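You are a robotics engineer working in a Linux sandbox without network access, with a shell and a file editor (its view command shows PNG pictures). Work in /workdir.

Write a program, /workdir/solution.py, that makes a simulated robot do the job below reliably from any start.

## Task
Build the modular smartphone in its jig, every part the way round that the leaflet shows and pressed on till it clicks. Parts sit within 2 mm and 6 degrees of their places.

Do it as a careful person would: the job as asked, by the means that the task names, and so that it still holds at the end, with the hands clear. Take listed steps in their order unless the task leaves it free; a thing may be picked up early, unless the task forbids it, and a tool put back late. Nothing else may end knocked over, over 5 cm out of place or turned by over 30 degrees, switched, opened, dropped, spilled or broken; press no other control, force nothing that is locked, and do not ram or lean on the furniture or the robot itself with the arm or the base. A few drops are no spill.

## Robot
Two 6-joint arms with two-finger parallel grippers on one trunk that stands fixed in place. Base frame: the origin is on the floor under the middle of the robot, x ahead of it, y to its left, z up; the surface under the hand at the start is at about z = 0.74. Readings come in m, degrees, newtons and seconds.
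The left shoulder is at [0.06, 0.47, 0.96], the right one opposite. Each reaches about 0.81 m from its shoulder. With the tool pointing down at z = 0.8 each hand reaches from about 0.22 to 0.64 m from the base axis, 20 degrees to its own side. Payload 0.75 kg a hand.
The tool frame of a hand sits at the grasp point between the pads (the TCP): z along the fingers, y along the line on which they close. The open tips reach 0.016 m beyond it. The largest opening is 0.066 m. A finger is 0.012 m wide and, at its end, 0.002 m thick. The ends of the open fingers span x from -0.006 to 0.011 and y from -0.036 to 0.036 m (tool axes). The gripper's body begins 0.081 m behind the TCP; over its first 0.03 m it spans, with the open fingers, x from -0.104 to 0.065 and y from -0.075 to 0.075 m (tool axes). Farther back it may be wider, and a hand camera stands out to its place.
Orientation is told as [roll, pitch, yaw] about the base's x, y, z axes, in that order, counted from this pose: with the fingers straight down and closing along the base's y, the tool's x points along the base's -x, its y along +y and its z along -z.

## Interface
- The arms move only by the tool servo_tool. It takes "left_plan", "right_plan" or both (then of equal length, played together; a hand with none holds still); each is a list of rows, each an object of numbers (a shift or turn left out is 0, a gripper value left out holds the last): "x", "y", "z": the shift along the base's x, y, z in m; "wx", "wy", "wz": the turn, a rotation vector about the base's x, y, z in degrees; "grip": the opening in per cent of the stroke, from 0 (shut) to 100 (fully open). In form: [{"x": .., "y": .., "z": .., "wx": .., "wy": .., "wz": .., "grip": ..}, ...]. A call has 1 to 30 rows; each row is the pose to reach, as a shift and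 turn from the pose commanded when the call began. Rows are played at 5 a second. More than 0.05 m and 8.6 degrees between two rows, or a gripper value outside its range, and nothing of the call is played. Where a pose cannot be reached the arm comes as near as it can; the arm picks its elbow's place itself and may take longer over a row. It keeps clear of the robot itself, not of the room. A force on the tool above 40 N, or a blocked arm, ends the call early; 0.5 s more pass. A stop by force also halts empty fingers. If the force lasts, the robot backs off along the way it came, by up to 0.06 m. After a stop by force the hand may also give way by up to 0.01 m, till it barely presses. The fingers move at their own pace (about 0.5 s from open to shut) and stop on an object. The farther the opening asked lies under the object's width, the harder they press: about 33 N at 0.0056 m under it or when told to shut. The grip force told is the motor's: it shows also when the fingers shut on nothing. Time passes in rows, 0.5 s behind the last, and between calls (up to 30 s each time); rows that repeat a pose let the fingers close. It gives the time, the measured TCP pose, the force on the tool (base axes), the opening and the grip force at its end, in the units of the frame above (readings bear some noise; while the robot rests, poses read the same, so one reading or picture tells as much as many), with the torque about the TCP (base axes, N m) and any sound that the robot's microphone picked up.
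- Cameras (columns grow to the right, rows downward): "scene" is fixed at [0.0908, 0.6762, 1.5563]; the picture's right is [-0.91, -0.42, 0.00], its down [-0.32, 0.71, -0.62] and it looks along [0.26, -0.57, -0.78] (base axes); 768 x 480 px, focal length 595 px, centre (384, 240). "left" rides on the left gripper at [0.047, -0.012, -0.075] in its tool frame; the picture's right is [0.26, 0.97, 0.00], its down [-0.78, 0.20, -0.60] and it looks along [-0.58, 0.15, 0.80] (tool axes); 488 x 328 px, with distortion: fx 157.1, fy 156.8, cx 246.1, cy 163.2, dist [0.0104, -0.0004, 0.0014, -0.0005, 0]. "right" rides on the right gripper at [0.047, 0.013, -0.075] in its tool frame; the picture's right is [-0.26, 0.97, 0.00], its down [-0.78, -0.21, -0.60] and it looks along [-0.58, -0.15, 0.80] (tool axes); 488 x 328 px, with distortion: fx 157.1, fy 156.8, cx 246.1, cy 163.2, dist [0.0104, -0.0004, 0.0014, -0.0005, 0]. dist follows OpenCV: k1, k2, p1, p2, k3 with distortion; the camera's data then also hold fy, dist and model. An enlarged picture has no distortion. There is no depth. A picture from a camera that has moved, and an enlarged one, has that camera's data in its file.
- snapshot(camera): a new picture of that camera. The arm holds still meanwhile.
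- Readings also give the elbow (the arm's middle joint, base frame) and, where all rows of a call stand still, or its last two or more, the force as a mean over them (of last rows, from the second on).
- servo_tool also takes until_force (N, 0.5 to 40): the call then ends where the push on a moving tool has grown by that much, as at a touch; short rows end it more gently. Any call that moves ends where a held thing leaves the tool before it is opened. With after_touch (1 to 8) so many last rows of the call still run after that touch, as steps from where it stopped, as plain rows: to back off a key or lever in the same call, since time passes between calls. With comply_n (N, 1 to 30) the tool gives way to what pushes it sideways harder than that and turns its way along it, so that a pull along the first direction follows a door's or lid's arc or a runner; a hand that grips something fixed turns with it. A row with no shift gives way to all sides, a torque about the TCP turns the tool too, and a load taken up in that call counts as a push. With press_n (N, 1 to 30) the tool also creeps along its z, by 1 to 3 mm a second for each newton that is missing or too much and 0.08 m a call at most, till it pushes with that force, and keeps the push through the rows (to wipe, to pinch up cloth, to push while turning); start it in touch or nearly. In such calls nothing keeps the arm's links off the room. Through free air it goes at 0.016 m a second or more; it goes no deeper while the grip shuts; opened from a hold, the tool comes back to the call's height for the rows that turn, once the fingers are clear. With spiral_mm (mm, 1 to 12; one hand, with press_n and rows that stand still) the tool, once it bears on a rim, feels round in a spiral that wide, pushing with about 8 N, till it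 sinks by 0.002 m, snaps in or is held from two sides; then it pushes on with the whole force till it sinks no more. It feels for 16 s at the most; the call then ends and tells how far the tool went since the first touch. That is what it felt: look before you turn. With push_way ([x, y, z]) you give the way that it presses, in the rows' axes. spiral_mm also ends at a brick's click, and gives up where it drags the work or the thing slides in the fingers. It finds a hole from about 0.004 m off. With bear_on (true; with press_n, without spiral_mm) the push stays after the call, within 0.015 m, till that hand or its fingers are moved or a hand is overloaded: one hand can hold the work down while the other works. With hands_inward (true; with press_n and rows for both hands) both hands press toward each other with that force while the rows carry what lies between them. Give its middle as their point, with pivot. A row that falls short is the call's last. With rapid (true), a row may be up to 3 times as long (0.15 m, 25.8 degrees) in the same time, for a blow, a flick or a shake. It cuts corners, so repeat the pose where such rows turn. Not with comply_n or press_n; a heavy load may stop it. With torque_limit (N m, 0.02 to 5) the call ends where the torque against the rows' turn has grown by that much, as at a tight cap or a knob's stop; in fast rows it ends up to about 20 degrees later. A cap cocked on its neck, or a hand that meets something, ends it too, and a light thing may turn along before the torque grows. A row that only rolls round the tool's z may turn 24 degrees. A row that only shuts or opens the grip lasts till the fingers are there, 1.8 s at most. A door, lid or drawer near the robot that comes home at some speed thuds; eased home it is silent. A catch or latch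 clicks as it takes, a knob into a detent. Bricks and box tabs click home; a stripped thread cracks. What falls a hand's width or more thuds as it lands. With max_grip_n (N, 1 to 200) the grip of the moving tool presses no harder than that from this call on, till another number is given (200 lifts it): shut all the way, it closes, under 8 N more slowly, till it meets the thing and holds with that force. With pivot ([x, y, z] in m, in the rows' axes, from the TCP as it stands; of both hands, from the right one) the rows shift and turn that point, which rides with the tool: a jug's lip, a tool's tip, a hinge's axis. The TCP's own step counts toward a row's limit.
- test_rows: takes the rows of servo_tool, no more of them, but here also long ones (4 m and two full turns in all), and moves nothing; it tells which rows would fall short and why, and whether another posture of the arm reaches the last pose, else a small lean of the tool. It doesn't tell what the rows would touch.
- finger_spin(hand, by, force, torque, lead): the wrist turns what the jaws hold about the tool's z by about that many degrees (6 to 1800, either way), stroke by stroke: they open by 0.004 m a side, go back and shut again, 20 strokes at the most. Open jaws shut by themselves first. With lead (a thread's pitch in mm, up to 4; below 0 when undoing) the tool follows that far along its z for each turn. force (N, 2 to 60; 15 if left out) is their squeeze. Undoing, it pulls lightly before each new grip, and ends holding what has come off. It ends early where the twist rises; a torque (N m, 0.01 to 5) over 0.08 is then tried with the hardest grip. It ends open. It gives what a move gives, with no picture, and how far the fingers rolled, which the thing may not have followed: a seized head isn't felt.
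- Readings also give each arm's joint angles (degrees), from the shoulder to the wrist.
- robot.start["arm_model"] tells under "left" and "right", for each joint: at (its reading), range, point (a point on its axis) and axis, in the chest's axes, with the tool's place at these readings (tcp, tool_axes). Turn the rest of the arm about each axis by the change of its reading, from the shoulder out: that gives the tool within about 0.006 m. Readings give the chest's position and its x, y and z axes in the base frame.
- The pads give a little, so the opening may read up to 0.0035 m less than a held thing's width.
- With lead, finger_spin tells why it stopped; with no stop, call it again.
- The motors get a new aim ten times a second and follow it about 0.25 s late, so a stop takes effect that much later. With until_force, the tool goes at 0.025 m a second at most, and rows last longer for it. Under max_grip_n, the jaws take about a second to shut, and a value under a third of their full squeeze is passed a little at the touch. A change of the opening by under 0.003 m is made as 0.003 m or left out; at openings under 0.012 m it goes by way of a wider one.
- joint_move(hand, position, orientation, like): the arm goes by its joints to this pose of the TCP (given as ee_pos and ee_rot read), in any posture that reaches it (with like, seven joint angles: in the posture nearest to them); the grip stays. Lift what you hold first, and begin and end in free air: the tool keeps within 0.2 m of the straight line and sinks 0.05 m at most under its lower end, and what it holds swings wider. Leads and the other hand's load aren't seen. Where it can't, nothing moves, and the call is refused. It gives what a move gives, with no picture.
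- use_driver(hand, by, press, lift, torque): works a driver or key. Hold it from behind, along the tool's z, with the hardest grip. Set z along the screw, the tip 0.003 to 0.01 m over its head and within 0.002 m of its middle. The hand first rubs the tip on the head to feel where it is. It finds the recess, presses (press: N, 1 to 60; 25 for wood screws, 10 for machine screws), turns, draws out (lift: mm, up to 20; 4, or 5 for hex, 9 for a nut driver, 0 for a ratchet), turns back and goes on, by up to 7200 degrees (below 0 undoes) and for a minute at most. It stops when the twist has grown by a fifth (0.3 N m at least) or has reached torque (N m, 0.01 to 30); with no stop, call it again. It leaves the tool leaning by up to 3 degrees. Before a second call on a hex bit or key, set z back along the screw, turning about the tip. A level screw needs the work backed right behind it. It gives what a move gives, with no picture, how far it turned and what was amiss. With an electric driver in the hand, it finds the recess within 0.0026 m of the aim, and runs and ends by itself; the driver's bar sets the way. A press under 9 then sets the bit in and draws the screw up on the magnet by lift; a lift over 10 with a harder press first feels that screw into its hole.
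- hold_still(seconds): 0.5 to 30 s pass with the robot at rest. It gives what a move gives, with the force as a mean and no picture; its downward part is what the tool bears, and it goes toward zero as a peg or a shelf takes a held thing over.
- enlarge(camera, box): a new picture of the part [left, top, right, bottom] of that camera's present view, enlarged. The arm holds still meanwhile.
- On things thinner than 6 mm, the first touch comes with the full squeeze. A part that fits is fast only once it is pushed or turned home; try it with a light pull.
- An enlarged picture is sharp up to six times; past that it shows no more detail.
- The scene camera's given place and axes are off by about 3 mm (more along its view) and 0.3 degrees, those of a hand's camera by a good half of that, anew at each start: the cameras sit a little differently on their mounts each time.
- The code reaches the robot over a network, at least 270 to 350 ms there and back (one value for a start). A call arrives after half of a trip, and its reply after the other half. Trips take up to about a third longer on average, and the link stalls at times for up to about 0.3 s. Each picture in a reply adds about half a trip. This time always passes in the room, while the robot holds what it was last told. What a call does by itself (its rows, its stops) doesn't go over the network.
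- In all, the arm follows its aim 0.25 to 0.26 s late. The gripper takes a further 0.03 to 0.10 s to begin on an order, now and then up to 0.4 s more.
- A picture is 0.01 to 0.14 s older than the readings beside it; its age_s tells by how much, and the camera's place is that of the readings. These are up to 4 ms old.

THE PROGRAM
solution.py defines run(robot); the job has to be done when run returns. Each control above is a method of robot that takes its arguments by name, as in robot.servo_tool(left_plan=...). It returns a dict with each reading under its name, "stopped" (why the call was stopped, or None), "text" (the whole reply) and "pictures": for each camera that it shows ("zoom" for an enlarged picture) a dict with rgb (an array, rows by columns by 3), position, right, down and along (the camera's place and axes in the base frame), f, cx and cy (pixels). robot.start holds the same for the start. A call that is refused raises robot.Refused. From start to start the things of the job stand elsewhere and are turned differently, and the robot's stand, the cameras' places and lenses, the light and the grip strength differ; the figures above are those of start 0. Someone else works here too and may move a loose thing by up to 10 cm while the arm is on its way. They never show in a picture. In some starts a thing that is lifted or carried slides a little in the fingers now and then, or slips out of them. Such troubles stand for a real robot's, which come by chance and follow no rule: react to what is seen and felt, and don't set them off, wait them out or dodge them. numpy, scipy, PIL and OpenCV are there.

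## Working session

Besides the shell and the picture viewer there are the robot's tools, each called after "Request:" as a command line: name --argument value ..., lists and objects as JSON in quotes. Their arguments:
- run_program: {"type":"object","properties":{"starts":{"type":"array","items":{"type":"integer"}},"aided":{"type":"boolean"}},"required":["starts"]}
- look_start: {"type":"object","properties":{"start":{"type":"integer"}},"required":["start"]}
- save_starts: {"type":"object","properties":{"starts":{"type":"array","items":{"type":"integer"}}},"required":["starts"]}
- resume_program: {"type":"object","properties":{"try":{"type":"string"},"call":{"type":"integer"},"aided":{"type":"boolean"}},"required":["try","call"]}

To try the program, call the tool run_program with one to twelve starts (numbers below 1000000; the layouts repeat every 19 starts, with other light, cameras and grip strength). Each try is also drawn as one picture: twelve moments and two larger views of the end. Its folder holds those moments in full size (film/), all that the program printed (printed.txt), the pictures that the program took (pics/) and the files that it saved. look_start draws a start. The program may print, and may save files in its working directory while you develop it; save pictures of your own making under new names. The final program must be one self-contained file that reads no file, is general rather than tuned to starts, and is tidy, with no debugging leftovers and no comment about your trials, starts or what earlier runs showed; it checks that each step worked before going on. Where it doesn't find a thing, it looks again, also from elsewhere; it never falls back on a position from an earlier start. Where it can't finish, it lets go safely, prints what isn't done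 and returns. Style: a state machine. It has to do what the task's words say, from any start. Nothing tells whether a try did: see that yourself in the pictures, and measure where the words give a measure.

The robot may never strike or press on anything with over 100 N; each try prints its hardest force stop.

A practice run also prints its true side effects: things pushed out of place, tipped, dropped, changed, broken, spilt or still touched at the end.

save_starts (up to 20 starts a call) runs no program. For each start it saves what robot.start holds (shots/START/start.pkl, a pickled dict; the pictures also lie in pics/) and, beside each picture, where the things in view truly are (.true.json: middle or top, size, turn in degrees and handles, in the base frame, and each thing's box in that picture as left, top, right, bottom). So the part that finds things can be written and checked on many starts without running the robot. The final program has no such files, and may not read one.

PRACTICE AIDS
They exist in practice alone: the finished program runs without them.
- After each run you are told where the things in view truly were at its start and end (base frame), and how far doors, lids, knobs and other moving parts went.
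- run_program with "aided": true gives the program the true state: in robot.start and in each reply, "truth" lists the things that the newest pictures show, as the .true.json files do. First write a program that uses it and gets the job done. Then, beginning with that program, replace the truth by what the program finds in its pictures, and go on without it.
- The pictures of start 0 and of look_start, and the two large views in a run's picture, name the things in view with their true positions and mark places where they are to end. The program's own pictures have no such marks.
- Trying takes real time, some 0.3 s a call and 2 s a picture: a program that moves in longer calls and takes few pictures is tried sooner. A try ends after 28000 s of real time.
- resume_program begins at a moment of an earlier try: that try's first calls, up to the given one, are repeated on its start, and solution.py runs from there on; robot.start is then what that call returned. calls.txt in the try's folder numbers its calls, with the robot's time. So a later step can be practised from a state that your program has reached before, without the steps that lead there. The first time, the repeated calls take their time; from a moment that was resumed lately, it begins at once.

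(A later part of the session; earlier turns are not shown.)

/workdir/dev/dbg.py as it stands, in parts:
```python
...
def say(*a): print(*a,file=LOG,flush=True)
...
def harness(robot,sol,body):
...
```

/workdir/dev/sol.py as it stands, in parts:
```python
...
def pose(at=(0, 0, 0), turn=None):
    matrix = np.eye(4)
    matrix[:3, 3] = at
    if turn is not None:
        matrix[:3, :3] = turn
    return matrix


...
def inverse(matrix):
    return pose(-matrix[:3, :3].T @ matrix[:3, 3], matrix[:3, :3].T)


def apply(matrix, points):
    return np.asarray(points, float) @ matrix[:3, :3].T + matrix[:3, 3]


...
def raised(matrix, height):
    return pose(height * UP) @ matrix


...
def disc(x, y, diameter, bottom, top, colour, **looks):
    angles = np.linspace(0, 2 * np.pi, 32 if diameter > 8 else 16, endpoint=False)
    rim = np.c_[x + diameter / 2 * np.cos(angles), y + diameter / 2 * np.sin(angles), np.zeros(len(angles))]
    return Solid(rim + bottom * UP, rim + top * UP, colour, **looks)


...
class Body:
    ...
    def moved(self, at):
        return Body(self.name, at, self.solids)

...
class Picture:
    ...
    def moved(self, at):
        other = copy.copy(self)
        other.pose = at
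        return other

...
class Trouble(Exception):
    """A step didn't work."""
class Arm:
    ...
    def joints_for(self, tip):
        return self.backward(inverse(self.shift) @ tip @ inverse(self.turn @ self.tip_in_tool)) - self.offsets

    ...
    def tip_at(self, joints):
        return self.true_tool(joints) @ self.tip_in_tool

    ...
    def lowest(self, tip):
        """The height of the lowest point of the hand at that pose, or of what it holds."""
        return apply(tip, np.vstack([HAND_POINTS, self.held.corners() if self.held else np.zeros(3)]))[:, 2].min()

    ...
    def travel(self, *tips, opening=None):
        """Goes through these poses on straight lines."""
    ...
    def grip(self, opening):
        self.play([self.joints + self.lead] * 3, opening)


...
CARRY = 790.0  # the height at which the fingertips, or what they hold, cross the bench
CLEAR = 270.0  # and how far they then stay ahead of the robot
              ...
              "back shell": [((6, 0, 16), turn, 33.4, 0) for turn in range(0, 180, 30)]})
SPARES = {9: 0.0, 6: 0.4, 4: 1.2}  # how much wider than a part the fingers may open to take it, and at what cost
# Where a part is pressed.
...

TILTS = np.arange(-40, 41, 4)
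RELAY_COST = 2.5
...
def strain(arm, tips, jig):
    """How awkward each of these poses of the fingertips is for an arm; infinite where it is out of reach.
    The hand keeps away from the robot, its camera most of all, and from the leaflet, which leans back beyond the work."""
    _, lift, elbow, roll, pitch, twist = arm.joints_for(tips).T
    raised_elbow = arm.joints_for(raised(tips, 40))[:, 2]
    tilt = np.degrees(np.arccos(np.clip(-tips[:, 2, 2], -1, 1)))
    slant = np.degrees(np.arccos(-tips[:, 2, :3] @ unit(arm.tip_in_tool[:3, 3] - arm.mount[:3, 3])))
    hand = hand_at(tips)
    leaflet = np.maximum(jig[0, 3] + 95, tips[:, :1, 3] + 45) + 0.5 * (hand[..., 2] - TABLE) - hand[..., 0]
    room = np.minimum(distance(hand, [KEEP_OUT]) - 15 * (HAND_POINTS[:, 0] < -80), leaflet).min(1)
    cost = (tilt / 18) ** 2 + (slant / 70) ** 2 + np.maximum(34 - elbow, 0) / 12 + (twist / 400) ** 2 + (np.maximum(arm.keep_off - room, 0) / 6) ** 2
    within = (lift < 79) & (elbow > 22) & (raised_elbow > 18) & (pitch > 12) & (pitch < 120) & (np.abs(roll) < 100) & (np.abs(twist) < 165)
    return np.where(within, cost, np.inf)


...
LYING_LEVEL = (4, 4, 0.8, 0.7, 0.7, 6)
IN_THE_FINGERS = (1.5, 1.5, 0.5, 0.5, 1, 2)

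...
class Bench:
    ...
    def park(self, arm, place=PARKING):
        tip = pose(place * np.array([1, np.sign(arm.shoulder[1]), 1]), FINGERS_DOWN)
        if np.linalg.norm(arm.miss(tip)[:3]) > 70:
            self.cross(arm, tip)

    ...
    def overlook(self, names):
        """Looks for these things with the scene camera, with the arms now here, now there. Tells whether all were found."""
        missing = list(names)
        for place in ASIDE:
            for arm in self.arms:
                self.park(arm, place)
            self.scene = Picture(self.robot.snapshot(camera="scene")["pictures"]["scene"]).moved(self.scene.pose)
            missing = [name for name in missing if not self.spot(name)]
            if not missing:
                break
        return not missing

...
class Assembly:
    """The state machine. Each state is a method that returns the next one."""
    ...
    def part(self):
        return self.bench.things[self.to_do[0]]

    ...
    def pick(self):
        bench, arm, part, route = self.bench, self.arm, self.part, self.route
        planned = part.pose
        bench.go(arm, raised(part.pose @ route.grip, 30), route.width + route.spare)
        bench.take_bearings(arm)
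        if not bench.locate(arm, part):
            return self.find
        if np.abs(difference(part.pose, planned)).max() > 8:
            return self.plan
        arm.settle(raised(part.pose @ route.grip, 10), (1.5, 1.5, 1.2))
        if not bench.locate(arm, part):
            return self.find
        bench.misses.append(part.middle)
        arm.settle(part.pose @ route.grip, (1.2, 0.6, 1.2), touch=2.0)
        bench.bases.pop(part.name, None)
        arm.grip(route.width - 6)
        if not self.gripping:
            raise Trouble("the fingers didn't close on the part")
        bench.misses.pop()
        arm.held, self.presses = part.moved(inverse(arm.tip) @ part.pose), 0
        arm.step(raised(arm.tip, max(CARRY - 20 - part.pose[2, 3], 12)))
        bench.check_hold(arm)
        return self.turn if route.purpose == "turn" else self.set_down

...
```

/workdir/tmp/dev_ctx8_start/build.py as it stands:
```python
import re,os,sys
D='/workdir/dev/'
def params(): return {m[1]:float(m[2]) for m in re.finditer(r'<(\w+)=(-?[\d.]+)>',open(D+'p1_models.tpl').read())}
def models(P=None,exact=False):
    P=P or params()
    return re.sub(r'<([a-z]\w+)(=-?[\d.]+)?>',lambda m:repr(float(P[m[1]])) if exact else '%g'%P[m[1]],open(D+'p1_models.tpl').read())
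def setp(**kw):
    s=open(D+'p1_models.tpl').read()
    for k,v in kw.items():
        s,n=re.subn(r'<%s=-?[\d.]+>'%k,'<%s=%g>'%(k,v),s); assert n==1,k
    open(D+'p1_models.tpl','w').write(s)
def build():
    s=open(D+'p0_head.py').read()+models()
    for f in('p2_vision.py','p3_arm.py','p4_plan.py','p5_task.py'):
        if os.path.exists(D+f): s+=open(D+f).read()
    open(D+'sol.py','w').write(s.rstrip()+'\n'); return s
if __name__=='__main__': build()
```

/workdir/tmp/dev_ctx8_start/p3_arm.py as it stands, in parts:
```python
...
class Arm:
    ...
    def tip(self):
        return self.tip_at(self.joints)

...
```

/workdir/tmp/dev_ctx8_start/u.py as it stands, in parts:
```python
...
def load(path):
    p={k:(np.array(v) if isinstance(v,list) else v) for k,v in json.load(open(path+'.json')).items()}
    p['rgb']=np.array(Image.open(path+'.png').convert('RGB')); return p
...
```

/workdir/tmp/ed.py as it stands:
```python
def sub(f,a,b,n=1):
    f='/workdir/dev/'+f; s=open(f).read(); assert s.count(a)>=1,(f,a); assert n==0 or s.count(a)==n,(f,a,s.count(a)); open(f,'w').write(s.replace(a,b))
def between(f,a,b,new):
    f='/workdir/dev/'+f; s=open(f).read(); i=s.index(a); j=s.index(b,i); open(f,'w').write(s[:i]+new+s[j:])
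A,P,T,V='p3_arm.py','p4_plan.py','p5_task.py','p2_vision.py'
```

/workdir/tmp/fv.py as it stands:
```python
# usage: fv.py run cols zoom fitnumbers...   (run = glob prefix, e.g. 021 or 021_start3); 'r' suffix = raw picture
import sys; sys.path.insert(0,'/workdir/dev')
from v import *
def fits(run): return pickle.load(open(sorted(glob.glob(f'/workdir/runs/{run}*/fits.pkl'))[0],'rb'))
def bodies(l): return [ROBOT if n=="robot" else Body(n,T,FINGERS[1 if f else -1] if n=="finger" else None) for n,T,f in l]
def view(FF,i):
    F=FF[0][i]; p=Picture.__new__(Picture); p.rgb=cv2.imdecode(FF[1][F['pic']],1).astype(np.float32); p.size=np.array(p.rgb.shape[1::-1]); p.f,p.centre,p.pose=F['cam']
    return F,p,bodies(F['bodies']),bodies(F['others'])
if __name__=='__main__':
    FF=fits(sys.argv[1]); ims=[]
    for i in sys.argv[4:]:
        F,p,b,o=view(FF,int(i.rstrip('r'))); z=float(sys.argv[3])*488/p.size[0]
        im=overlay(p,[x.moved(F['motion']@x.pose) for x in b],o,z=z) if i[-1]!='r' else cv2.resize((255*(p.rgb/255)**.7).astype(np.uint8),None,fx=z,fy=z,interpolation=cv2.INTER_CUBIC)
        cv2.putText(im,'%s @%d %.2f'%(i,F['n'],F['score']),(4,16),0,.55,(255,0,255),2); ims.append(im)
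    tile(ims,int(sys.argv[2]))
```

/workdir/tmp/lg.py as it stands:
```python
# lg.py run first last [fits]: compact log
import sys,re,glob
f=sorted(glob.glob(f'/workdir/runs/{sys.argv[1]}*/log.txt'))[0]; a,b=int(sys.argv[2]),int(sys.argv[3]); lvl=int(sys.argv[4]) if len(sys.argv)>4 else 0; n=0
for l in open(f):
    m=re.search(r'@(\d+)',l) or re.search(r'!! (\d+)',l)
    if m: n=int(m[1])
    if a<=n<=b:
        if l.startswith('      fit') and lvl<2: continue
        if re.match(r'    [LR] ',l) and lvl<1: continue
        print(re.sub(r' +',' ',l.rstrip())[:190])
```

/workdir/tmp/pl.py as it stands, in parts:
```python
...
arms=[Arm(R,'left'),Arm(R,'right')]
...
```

```bash
cd /workdir/tmp; cat > eb.py <<'EOF'
from fv import *
import collections
# offset of held parts along the closing line, as fitted
R=collections.defaultdict(list)
for run in sys.argv[1:]:
    FF=fits(run); row=collections.defaultdict(list)
    for i,F in enumerate(FF[0]):
        if tuple(F['reaches'])!=(4,3,2) or tuple(F['doubt'])!=IN_THE_FINGERS: continue
        G=max(FF[0][i:i+2],key=lambda f:f['score']); n,T,_=F['bodies'][0]
        c=(6,0,0) if n=='back shell' else (0,0,0)
        row[n].append(apply(inverse(F['frame'])@G['motion']@T,c)[1])
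    for n in SEATS: R[n].append(row[n][1] if len(row[n])>1 else np.nan)
for n in R: print(n[:10].ljust(10),np.array(R[n]).round(1))
EOF
python eb.py 032_start19 032_start20 032_start23 032_start24 032_start28 032_start29 032_start30 032_start32 032_start35 032_start38 032_start40 032_start46 029_start36
```

```text
battery    [ 0.1 -0.2  0.2 -0.2  0.3 -0.1 -0.1 -0.1 -0.1  0.2 -0.  -0.2 -0.1]
logic boar [ 0.  -0.   0.1  0.1  0.1  0.1  0.   0.1  0.1  0.1  0.   0.1  0.1]
silver cam [ 0.1  0.   0.1  0.1  0.2  0.1  0.2  0.   0.1  0.1  0.1 -0.3 -0.2]
gold camer [0.  0.  0.  0.1 0.2 0.1 0.1 0.1 0.1 0.1 0.1 0.1 0. ]
earpiece   [ 0.2  0.2  0.2  0.3  0.3  0.1 -1.2  0.2  0.2  0.2  0.1  0.3 -1. ]
red camera [-0.1  0.1 -0.1  0.3  0.6  0.1  0.2 -0.1  0.1 -0.2  0.2 -0.3 -0.2]
chip shiel [-0.1 -0.1 -0.   0.1  0.1 -0.  -0.   0.2 -0.1  0.   0.2  0.1  0.1]
vibration  [0.2 0.2 0.1 0.1 0.3 0.1 0.1 0.2 0.3 0.2 0.1 0.2 0.2]
headphone  [-0.1  0.3 -0.1  0.2 -0.1  0.1 -0.2 -0.2 -0.1 -0.2  0.1 -0.2 -0.1]
socket boa [0.1 0.1 0.2 0.2 0.2 0.2 0.1 0.1 0.2 0.2 0.2 0.2 0.2]
card reade [ 0.2 -0.1  0.1 -0.   0.2  0.   0.   0.1  0.   0.1  0.3  0.1  0.1]
speaker    [ 0.   0.1 -0.1  0.1 -0.1  0.2 -0.2 -0.2 -0.4 -0.2  0.2 -0.2 -0.1]
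flex strip [ 0.2 -0.1  0.3  0.1  0.1 -0.   0.1 -0.2  0.1  0.4 -0.  -0.1 -0. ]
back shell [ 0.1  0.2  0.5 -0.   0.3  0.2  0.2  0.2  0.2  0.2  0.5  0.2  0.1]
lens bezel [0.1 0.1 0.1 0.1 0.2 0.1 0.1 0.1 0.1 0.2 0.1 0.1 0.2]
```

```bash
cd /workdir/tmp; cat > mv.py <<'EOF'
import sys,glob,pickle,numpy as np
for d in sorted(sum([glob.glob(f'/workdir/runs/{r}*/log.pkl') for r in sys.argv[1:]],[])):
    st,log=pickle.load(open(d,'rb')); last={}; tip={}
    for n,r in [(0,st)]+[(x[0],x[3]) for x in log]:
        for s in('left','right'):
            if s+'_ee_pos' in r: tip[s]=np.array(r[s+'_ee_pos'])
        for t in r.get('truth') or []:
            c=np.array(t['centre']); k=t['name']+('L' if t['name']=='module board' and c[1]>.2 else '')
            if k in last and np.linalg.norm(c-last[k][0])>.008 and last[k][1]>.07 and min(np.linalg.norm(c-p) for p in tip.values())>.06: print(d.split('/')[-2],last[k][2],n,k,last[k][0],c)
            last[k]=c,min(np.linalg.norm(c-p) for p in tip.values()),n
EOF
python mv.py 025 029 031 032 | head -20
```

```text
025_start14 294 295 small red camera [ 0.278 -0.026  0.743] [0.281 0.033 0.743]
032_start20 130 131 orange back shell [0.322 0.262 0.751] [0.294 0.349 0.751]
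032_start23 22 23 slim black battery [0.578 0.306 0.743] [0.592 0.397 0.743]
032_start28 559 560 black speaker box [ 0.336 -0.023  0.748] [ 0.326 -0.114  0.748]
```

```bash
cd /workdir; python tmp/pl.py > tmp/pl_old.txt; cd tmp; cat > e3.py <<'EOF'
from ed import *
sub('p1_models.tpl',''', <earh> + 0.1, (135, 142, 155)),
                 *[disc(<eaox=-0.3> + <eadx=1.46> * x, <eaoy=0.28> + <eady=1.42> * y, <eadd=0.81>, <earh>, <earh> + 0.15, BLACK) for x in (-1, 0, 1) for y in np.arange(-3.5, 4)]],''',''', <earh> + 0.1, (120, 126, 138))],''')
sub(T,'IN_THE_FINGERS = (1.5, 1.5,','IN_THE_FINGERS = (1.5, 0.7,')
sub(T,'''        arm.held, self.presses = part.moved(inverse(arm.tip) @ part.pose), 0
''','''        held = inverse(arm.tip) @ part.pose
        held[1, 3] -= (held @ route.grip)[1, 3]  # the fingers centre it
        arm.held, self.presses = part.moved(held), 0
''')
sub(P,'SPARES = {9: 0.0, 6: 0.4, 4: 1.2}','SPARES = {15: 0.0, 9: 0.2, 6: 0.6, 4: 1.4}')
sub(P,'''    cost = (tilt / 18) ** 2 + (slant / 70) ** 2 + np.maximum(34 - elbow, 0) / 12 + (twist / 400) ** 2 + (np.maximum(arm.keep_off - room, 0) / 6) ** 2
    within = (lift < 79)''','''    cost = (tilt / 18) ** 2 + (slant / 70) ** 2 + (twist / 400) ** 2 + (np.maximum(arm.keep_off - room, 0) / 6) ** 2
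    cost += np.maximum(34 - elbow, 0) / 12 + (np.maximum(lift - 72, 0) / 3) ** 2
    within = (lift < 78)''')
sub(T,'''            for arm in self.arms:
                self.park(arm, place)
''','''            for arm in sorted(self.arms, key=lambda arm: arm.tip[1, 3] * arm.shoulder[1]):
                self.park(arm, place)
''')
EOF
python e3.py; cd ..; python tmp/pl.py > tmp/pl_new.txt; diff <(sed 's/ [0-9]*s$//' tmp/pl_old.txt) <(sed 's/ [0-9]*s$//' tmp/pl_new.txt) | grep '^[<>]' | sort -k2,2n -s | cut -c1-230
```

```text
<  0 L12x L0y  L8y  L0x  L0y  R0y(274,31,0)L0y L0x  L0y  R0x(280,-18,4)L4x L0y  L0y  R0x(334,-28,4)L0y L12y L0x  L0x 
>  0 L12x L0y  L8y  L0x  L0y  R0y(274,31,0)L0y L0x  L0y  R0x(280,-18,4)L4x L0y  L0y  R0x(334,-28,4)L0y L16y L0x  L0x 
<  1 R0x(297,-141,0)L20x L0y  L0x  L0x  L0y  L0y  L0x  L0y  L8y  L0y  L0y  L16y L0y  L0x  L0x 
>  1 R0x(297,-141,0)L24x L0y  L0x  L0x  L0y  L0y  L0x  L0y  L8y  L0y  L0y  L20y L0y  L0x  L0x 
<  2 L0x  L0y  L0x  L0x  L0x  L0y  L0y  L0x  L0x  L16x!8 L0y  L8y  L12x(319,7,4)L0y L8x  L0x 
>  2 L0x  L0y  L0x  L0x  L0x  L0y  L0y  L0x  L4y  L16x!8 L0y  L8y  L12x(319,7,4)L0y L8x  L0x 
<  3 R0x(397,-21,12)L4x L0y  L0x  L0x  L0y  L8y  L0x  L0x  R0y(386,-5,12)L0x L0y  L0y  R0x(296,-45,4)L0y L4y  L0y  L0x 
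>  3 R0x(397,-21,12)L4x L0y  L0x  L0x  L0y  L8y  L0x  L0x  R0x(380,-5,12)L0y L0y  L0y  R0x(296,-45,4)L0y L0y  L0y  L0x 
<  5 R0x(283,-98,0)L8x L0y  L0x  L0x  L0y  L0y  L0y  L0y  L0y  L0y  L0y  L4y  L8y  L8x  L0x 
>  5 R0x(283,-98,0)L12x L0y  L0x  L0x  L0y  L0y  L0y  L0y  L0y  L0y  L0y  L4y  L8y  L8x  L0x 
<  6 R8x(253,-84,0)L0x!8 L0y  R4x(254,-4,0)L4x L0x  L0y  R4y(254,-4,0)L4y L0x  L8y  R4y  L12y L8y  R4y  R12y L0y  L0x 
>  6 R8x(253,-84,0)L4x!10 L0y  R4x(254,-4,0)L4x L0x  L0y  R4y(254,-4,0)L4y L0x  L8y  R4y  L12y L12y R4y  R12y L0y  L0x 
<  7 R0x(279,-16,0)L8x L0y  R0y(298,-6,0)L0x L4x  L0y  R0y(298,-6,0)L0y L0x  L16y R16y L20y L20y R12y R0y(287,-36,0)L8y L8y  L0x 
>  7 R0x(279,-16,0)L8x L0y  R0y(298,-6,0)L0x L4x  L0y  R0y(298,-6,0)L0y L0x  L16y R20x L0y(298,-6,0)R12y L24y R12y R0y(287,-36,0)L8y L8y  L0x 
<  8 R0x(317,-85,0)L16x L8y  R0x(312,32,0)L8x L12x L4y  R0x(312,22,0)L0y L4y  L0y(312,22,0)R16y R28x L0y(312,32,0)R20y L0x(312,42,0)R40y!13 R24y R0y(343,-107,0)L20y L16y L12x
>  8 R0x(317,-85,0)L20x L8y  R0x(312,32,0)L12x L16x L4y  R0x(312,22,0)L0y L4y  L0y(312,22,0)R20y R32x!8 L0y(312,72,0)R28y!8 L0y(312,32,0)R40x!18 R28y R0y(343,-107,0)L24y L16y L12x
<  9 L16x L0y  L0x  L0x  L0y  L12y L0x  L0x  R0y(290,25,4)L0x L0y  L0y  R0y(302,15,4)L0y L0y  L0x  L0x 
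>  9 L20x L0y  L0x  L0x  L0y  L16y L0x  L0x  R0y(290,25,4)L0x L0y  L0y  R0y(302,15,4)L0y L0y  L0x  L0x 
< 11 R0y(291,53,0)L0x L0y  L4y  L0x  L0y  L20y L0x  L0x  R0x(328,-35,4)L0y L0y  L0y  R0y(328,4,4)L0y L12y L0x  L0x 
> 11 R0y(291,53,0)L0x L0y  L4y  L0x  L0y  R0x(358,14,4)L0y L0x  L0x  R0x(328,-35,4)L0y L0y  L0y  R0y(328,4,4)L0y L12y L0x  L0x 
< 12 R24y(421,-27,12)L8x!11 L0y  L0x  L0x  L0y  L12y L0y  L0x  R0x(284,-27,4)L0y L0y  L0y  R0x(350,2,4)L0y L12y L0y  L0x 
> 12 R28y(421,-27,12)L12x!12 L0y  L0x  L0x  L0y  L16y L0y  L0x  R0x(284,-27,4)L0y L0y  L0y  R0x(350,2,4)L0y L12y L0y  L0x 
< 13 R16x L0y  R0y(326,-41,0)L0x L0x  L0y  R0x(338,-1,0)L0y L0y  L8y  R4y  L12y L8y  R4y  R12y L0x  L0x 
> 13 R24x L0y  R0y(320,-1,0)L0x L0x  L0y  R0x(338,-1,0)L0y L0y  L8y  R4y  L12y L12y R4y  R12y L0x  L0x 
< 14 R0x(285,-54,0)L0x L0y  R0y(280,-24,0)L0x L0x  L0y  R0x(268,-14,0)L4y L0y  L4y  R0y(274,-24,0)L12y L8y  L8y  R4x(274,-14,0)L0y R0y(287,-24,0)L0y L0x  L0x 
> 14 R0x(285,-54,0)L0x L0y  R0y(280,-24,0)L0x L0x  L0y  R0x(268,-14,0)L4y L0y  L4y  R0y(274,-24,0)L16y L12y L12y R4x(274,-14,0)L0y R0y(287,-24,0)L0y L0x  L0x 
< 15 R4x(413,-51,12)L12x L0y  L4x  L0x  L0y  L16y L0x  L0x  R16y L0y  L0y  R16y L12y L12x L8x 
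> 15 R4x(413,-51,12)L16x L0y  L4x  L0x  L0y  L20y L0x  L0x  R20y L0y  L0y  R0y(282,-28,4)L0y L12y L12x L8x 
< 16 R20x(291,-16,0)L0x L0y  L0x  L0x  L0y  L12y L0x  L0y  R0y(340,-5,4)L0x L0y  L0y  R12x(400,4,4)L0y L4y  L0x  L0x 
> 16 R16y(267,3,0)L0x L0y  L0x  L0x  L0y  L12y L0x  L0y  R0y(340,-5,4)L0x L0y  L0y  R12x(280,14,0)L0y L4y  L0x  L0x 
< 17 R20x(217,-60,0)L20x!10 L0y  R0x(350,-50,0)L4x L0x  L0y  R0y(278,-90,4)L8y L0y  L0y  R16y L0y  L0y  R12y R0y(339,0,0)L0y L4x  L0x 
> 17 R20x(217,-60,0)L16x!10 L0y  R0y(338,-60,0)L8x L0x  L0y  R0y(278,-90,4)L8y L0y  L0y  R20y L0y  L0y  R16y R0y(339,0,0)L0y L4x  L0x 
< 18 R16y(395,50,12)L0x!8 L0y  L0x  L0x  L0y  L0y  L0x  L0x  L4y  L0y  L0y  L12y L0y  L12x L8x 
> 18 R20y(395,50,12)L0x!8 L0y  L0x  L0x  L0y  L0y  L0x  L0x  L4y  L0y  L0y  L12y L0y  L12x L8x 
```

```bash
cd /workdir/tmp; python - <<'EOF'
from ed import *
sub(P,'(np.maximum(lift - 72, 0) / 3) ** 2','(np.maximum(lift - 74, 0) / 2.5) ** 2')
EOF
cd ..; python tmp/pl.py 6 7 8 12 13 14 17 | cut -c1-230; cat tmp/sym.py; python tmp/lg.py 032_start46 0 2000 0 | grep -v "^== \(plan\|pick\|set_down\|release\|inspect\|advance\)" | awk '{printf "%s | ", $0} /route/{print ""}' | cut -c1-250
```

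```text
   battery  logic bo silver c gold cam earpiece red came chip shi vibratio headphon socket b card rea speaker  flex str back she lens bez
 6 R8x(253,-84,0)L0x!10 L0y  R4x(254,-4,0)L4x L0x  L0y  R4y(254,-4,0)L4y L0x  L8y  R4y  L12y L8y  R4y  R12y L0y  L0x  7s
 7 R0x(279,-16,0)L8x L0y  R0y(298,-6,0)L0x L4x  L0y  R0y(298,-6,0)L0y L0x  L16y R16y L24y L24y R12y R0y(287,-36,0)L8y L8y  L0x  8s
 8 R0x(317,-85,0)L20x L8y  R0x(312,32,0)L8x L12x L4y  R0x(312,22,0)L0y L4y  L0y(312,22,0)R16y R32x L0y(312,72,0)R24y!8 L0y(312,32,0)R40x!16 R24y R0y(343,-107,0)L24y L16y L12x 14s
12 R24y(421,-27,12)L8x!11 L0y  L0x  L0x  L0y  L16y L0y  L0x  R0x(284,-27,4)L0y L0y  L0y  R0x(350,2,4)L0y L12y L0y  L0x  5s
13 R20x L0y  R0y(326,-41,0)L0x L0x  L0y  R0x(338,-1,0)L0y L0y  L8y  R4y  L12y L8y  R4y  R12y L0x  L0x  5s
14 R0x(285,-54,0)L0x L0y  R0y(280,-24,0)L0x L0x  L0y  R0x(268,-14,0)L4y L0y  L4y  R0y(274,-24,0)L16y L8y  L8y  R4x(274,-14,0)L0y R0y(287,-24,0)L0y L0x  L0x  9s
17 R20x(217,-60,0)L20x!10 L0y  R0x(350,-50,0)L4x L0x  L0y  R0y(278,-90,4)L8y L0y  L0y  R16y L0y  L0y  R12y R0y(339,0,0)L0y L4x  L0x  6s
import sys; sys.path.insert(0,'/workdir/dev')
import dbg, sol
from sol import *
def run(robot): dbg.harness(robot,sol,body)
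def body(robot):
    A=Assembly(robot); A.survey()
    for n,a in {'silver camera':90,'gold camera':180,'red camera':270,'vibration module':90,'earpiece':180,'chip shield':180,'flex strip':180}.items():
        A.bench.things[n].pose=A.bench.things[n].pose@flat(0,0,0,a)
    A.survey=A.plan; A.run()
== survey ['battery'] @0 t=0 |  route right tilt 1 width 56.0 + 9 cost 5.5 rest [319.5 -89.23 740. ] lean 0 hand 0 from [ 578.03 -364.32 740.52] yaw 75 tilt 1 | 
 in seat [ 127.08 -204.4 -19.27 0. 0.35 -92.74] |  route left tilt 16 width 56.0 + 9 cost 2.4 seat from [319.69 -88.83 738.73] yaw 177 tilt 0 | 
 in seat [ 0.28 0.26 0.71 -0.07 -0.02 -0.12] | == press ['battery'] @81 t=210 |  !! 88 None ['heard: snap'] |  route left tilt 4 width 40.0 + 9 cost 0.5 seat from [585.28 225.58 752. ] yaw -86 tilt 0 | 
 in seat [-0.14 0.07 1.77 -0.13 -0.01 0.3 ] | == press ['logic board'] @122 t=295 |  !! 132 None ['heard: snap'] |  route right tilt 0 width 15.0 + 9 cost 3.4 rest [314.5 27.8 740. ] lean 0 hand 0 from [ 466.36 -116.48 752. ] yaw -93 tilt 0 | 
 in seat [ 72.43 -231.63 -18.6 -0.14 -0.16 87.19] |  route left tilt 8 width 15.0 + 9 cost 0.6 seat from [314.75 27.83 739.4 ] yaw -3 tilt 0 | 
 in seat [-0.02 -0.09 1.49 0.02 -0.14 -0.05] | == press ['silver camera'] @193 t=456 |  !! 205 None ['heard: snap'] |  route left tilt 12 width 12.0 + 9 cost 1.3 seat from [516.04 280.63 752. ] yaw -86 tilt 0 | 
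 in seat [-0.21 -0.3 1.5 0.08 0.1 0.43] | == press ['gold camera'] @233 t=547 |  !! 242 None ['heard: snap'] |  route left tilt 4 width 16.0 + 9 cost 0.5 seat from [515.47 220.43 752. ] yaw -86 tilt 0 | 
 in seat [-0.65 0.16 1.06 0.05 -0.24 0.78] | == press ['earpiece'] @271 t=624 |  !! 278 None ['heard: snap'] |  route right tilt 0 width 9.0 + 9 cost 3.1 rest [314.5 17.8 740. ] lean 0 hand 0 from [ 463.46 -176.41 752. ] yaw -93 tilt 0 | 
 in seat [ 86.84 -187.13 -18.56 -0.3 -0.2 55.88] |  route left tilt 0 width 9.0 + 9 cost 0.3 seat from [314.21 17.42 739.44] yaw -34 tilt 0 | 
 in seat [ 0.19 -0.09 1.3 0.08 0.14 -1.16] | == press ['red camera'] @344 t=786 |  !! 350 None ['heard: snap'] |  route left tilt 4 width 21.5 + 9 cost 0.6 seat from [581.43 345.63 752. ] yaw -86 tilt 0 | 
 in seat [-0.64 -0.05 1.42 0.07 -0.26 0.55] | == press ['chip shield'] @384 t=868 |  !! 393 None ['heard: snap'] |  route left tilt 24 width 11.0 + 9 cost 4.6 seat from [585.85 285.79 752. ] yaw -86 tilt 0 | 
 in seat [ 0.29 -0.15 1.22 -0.04 0.01 -0.07] | == press ['vibration module'] @421 t=953 |  !! 431 None ['heard: snap'] |  route right tilt 28 width 14.0 + 9 cost 5.4 seat from [ 465.55 -236.58 752. ] yaw -93 tilt 0 | 
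 !! 463 stopped in row 5 (right hand): the held thing left the tool; the commanded pose is now the measured one ['stopped in row 5 (right hand): the held thing left the tool; the commanded p |  TROUBLE stopped in row 5 (right hand): the held thing le
 in seat [ -50.53 -210.68 -17.74 -0.01 0.05 57.57] |  route right tilt 20 width 28 + 9 cost 4.2 seat from [313.69 25.29 740.26] yaw -33 tilt 0 | 
 in seat [ 0.23 -0.18 1.74 0.04 0.05 0.27] | == press ['socket board'] @536 t=1215 |  !! 553 None ['heard: snap'] |  route left tilt 40 width 20.0 + 9 cost 10.6 seat from [511.62 340.47 752. ] yaw -86 tilt 0 | 
 in seat [-1.04 0.11 4.1 0.2 5.89 -0.28] | == press ['card reader'] @590 t=1339 |  !! 603 None ['heard: snap'] |  route right tilt 20 width 28.0 + 9 cost 3.3 seat from [ 540.7 -235.22 752. ] yaw -93 tilt 0 | 
 in seat [ 0.13 -0.3 1.1 -0.05 -0.37 0.14] | == press ['speaker'] @636 t=1440 |  !! 649 None ['heard: snap'] |  route right tilt 0 width 7.1 + 9 cost 6.0 rest [ 339.5 -102.2 740. ] lean 0 hand 0 from [ 400.53 -173.36 752. ] yaw -93 tilt 0 | 
 in seat [ 130.72 -188.31 -22.27 0.04 -0.18 -2.64] |  route left tilt 20 width 7.1 + 9 cost 3.2 seat from [ 339.54 -102.03 739.73] yaw -93 tilt 0 | 
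 in seat [ 0.01 0.39 1.14 -0.03 0.09 -0.62] | == press ['flex strip'] @711 t=1596 |  !! 720 None ['heard: snap'] |  route left tilt 12 width 33.4 + 9 cost 1.7 seat from [377.33 30.73 740.02] yaw -111 tilt 0 | 
 in seat [-0.26 -0.07 0.25 0.38 0.02 0.12] | == press ['back shell'] @760 t=1702 |  in seat [-0.31 -0.04 0.05 0.3 0.05 -0. ] | == press ['back shell'] @773 t=1725 |  !! 780 None ['heard: snap'] |  route left tilt 12 width 40.0 + 9 cost 1.3 seat from 
 in seat [ 0.04 -0.55 0.32 -7.17 -1.72 0.25] | == press ['lens bezel'] @814 t=1808 |  !! 824 None ['heard: snap'] | == finish [] @826 t=1844 | 
```

```bash
cd /workdir; diff -r tmp/dev_ctx8_start dev -x __pycache__ -x sol.py | grep '^[>]' | grep -v "^> *$" | cut -c1-170 | tail -32; pgrep -af python | head
```

```text
>     """How much better a picture agrees with the models if a part is among them. Its outline counts, its details
>     unless the other things have an edge there too, and its colours. A part in full view gets about 1.5."""
>     step, detail = SPACING / scale, edges.edge >= len(part.solids[0].edges)
>     offsets, clarity = edges.find(picture, edges.points, max(2, 0.375 * scale))
>     votes = np.minimum(3 * clarity, 1) * (np.abs(offsets) < 1.5 * edges.blur) - 0.5
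>     outline = np.sum(votes[~detail]) / max(np.sum(~detail), 1)
>     details = np.sum(votes[detail & ~(known & (votes > 0))]) / max(np.sum(detail), 20 / step)
>     misfit = unlike(view, tone(drawn.colour), np.where(drawn.shiny, 0.85, 0.6)[:, None])[drawn.body == 0]
>     gains = np.clip(4 * (unlike(view, tone(bare.colour))[drawn.body == 0] - misfit), -1, 1)
>     return outline + 2 * details + 1.4 * np.sum(gains) * step ** 2 / (length * width) - 2 * np.sum(np.minimum(misfit, 0.4)) / max(len(misfit), 1)
> SPARES = {15: 0.0, 9: 0.2, 6: 0.6, 4: 1.4}  # how much wider than a part the fingers may open to take it, and at what cost
> KEEP_OUT = Body("robot", np.eye(4), [block(0, 0, 362, 1300, TABLE, 842, BLACK), *ROBOT.solids[1:]])
>     The hand keeps away from the robot, its camera most of all, and from the leaflet, which leans back beyond the work."""
>     room = np.minimum(distance(hand, [KEEP_OUT]) - 15 * (HAND_POINTS[:, 0] < -80), leaflet).min(1)
>     cost = (tilt / 18) ** 2 + (slant / 70) ** 2 + (twist / 400) ** 2 + (np.maximum(arm.keep_off - room, 0) / 6) ** 2
>     cost += np.maximum(34 - elbow, 0) / 12 + (np.maximum(lift - 74, 0) / 2.5) ** 2
>     within = (lift < 78) & (elbow > 22) & (raised_elbow > 18) & (pitch > 12) & (pitch < 120) & (np.abs(roll) < 100) & (np.abs(twist) < 165)
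> IN_THE_FINGERS = (1.5, 0.7, 0.5, 0.5, 1, 2)
>         self.misses = []  # where the fingers went in vain for the present part
>         self.lost = {}  # the parts that are looked for, as they were last seen
>             for arm in sorted(self.arms, key=lambda arm: arm.tip[1, 3] * arm.shoulder[1]):
>         """Brings a hand's camera over a point. Returns that arm, or None if the point is out of reach or beyond the work."""
>         if point[0] > self.jig[0, 3] + 230 or not any(np.isfinite(strain(arm, tips, self.jig)).any() for arm in self.arms):
>             return weight - 0.5 * misses - np.linalg.norm(difference(part.pose, last)[3:]) / 1500
>                 if merit(seen[-1]) > 1.0:
>         seen = [sighting for sighting in seen if merit(sighting) > 0.35]
>         last = self.lost[name] = self.things.pop(name, self.lost.get(name))
>         bench.misses.append(part.middle)
>         bench.misses.pop()
>         held = inverse(arm.tip) @ part.pose
>         held[1, 3] -= (held @ route.grip)[1, 3]  # the fingers centre it
>         arm.held, self.presses = part.moved(held), 0
```

```bash
cd /workdir/tmp; python - <<'EOF'
from ed import *
sub(P,'TILTS = np.arange(-40, 41, 4)','TILTS = np.arange(-48, 49, 4)')
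EOF
cat > drop.py <<'EOF'
import sys; sys.path.insert(0,'/workdir/dev')
import dbg, sol, pickle, os
from sol import *
from dbg import say
def run(robot): dbg.harness(robot,sol,body)
seed=int(os.getcwd().split('start')[-1].split('_')[0]); rng=np.random.default_rng(seed)
DONE=set()
def body(robot):
    orig=Assembly.set_down
    def set_down(A):
        b,arm,name=A.bench,A.arm,A.to_do[0]
        if name in DONE or rng.random()<.3: DONE.add(name); return orig(A)
        DONE.add(name)
        tip=raised(A.route.goal@inverse(arm.held.pose),23); b.park(b.arms[arm is b.arms[0]])
        ends=[pose(np.maximum((CLEAR-e[0,3],0,CARRY-arm.lowest(e)),0))@e for e in (arm.tip,tip)]
        line=arm.line(arm.joints_for(ends[0]),arm.joints_for(ends[1])); L=np.linalg.norm((ends[1]-ends[0])[:3,3])
        k=int(np.clip(30*(rng.uniform(25,90)/L if rng.random()<.6 else rng.uniform(.5,1)),1,30))
        arm.travel(ends[0],arm.tip_at(line[k])); say('DROP',name,arm.tip[:3,3]); arm.grip(A.route.width+8); arm.grip(0)
        raise Trouble('dropped on purpose')
    Assembly.set_down=set_down
    Assembly(robot).run()
EOF
sed -i "s/{'silver camera':90.*'flex strip':180}/{'earpiece':180}/" sym.py
cd ..; python dev/build.py; cat > solution.py <<'EOF'
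import sys,os; sys.path.insert(0,'/workdir/tmp')
n=int(os.getcwd().split('start')[-1])
if n==22: from sym import run
elif n<19: from flip import run
else: from drop import run
EOF
python tmp/pl.py 8 7 | cut -c1-230
```

```text
   battery  logic bo silver c gold cam earpiece red came chip shi vibratio headphon socket b card rea speaker  flex str back she lens bez
 8 R0x(317,-85,0)L20x L8y  R0x(312,32,0)L8x L12x L4y  R0x(312,22,0)L0y L4y  L0y(312,22,0)R16y R32x L0y(312,72,0)R24y!8 L0y(312,32,0)R40x!16 R24y R0y(343,-107,0)L24y L16y L12x 20s
 7 R0x(279,-16,0)L8x L0y  R0y(298,-6,0)L0x L4x  L0y  R0y(298,-6,0)L0y L0x  L16y R16y L24y L24y R12y R0y(287,-36,0)L8y L8y  L0x  10s
```

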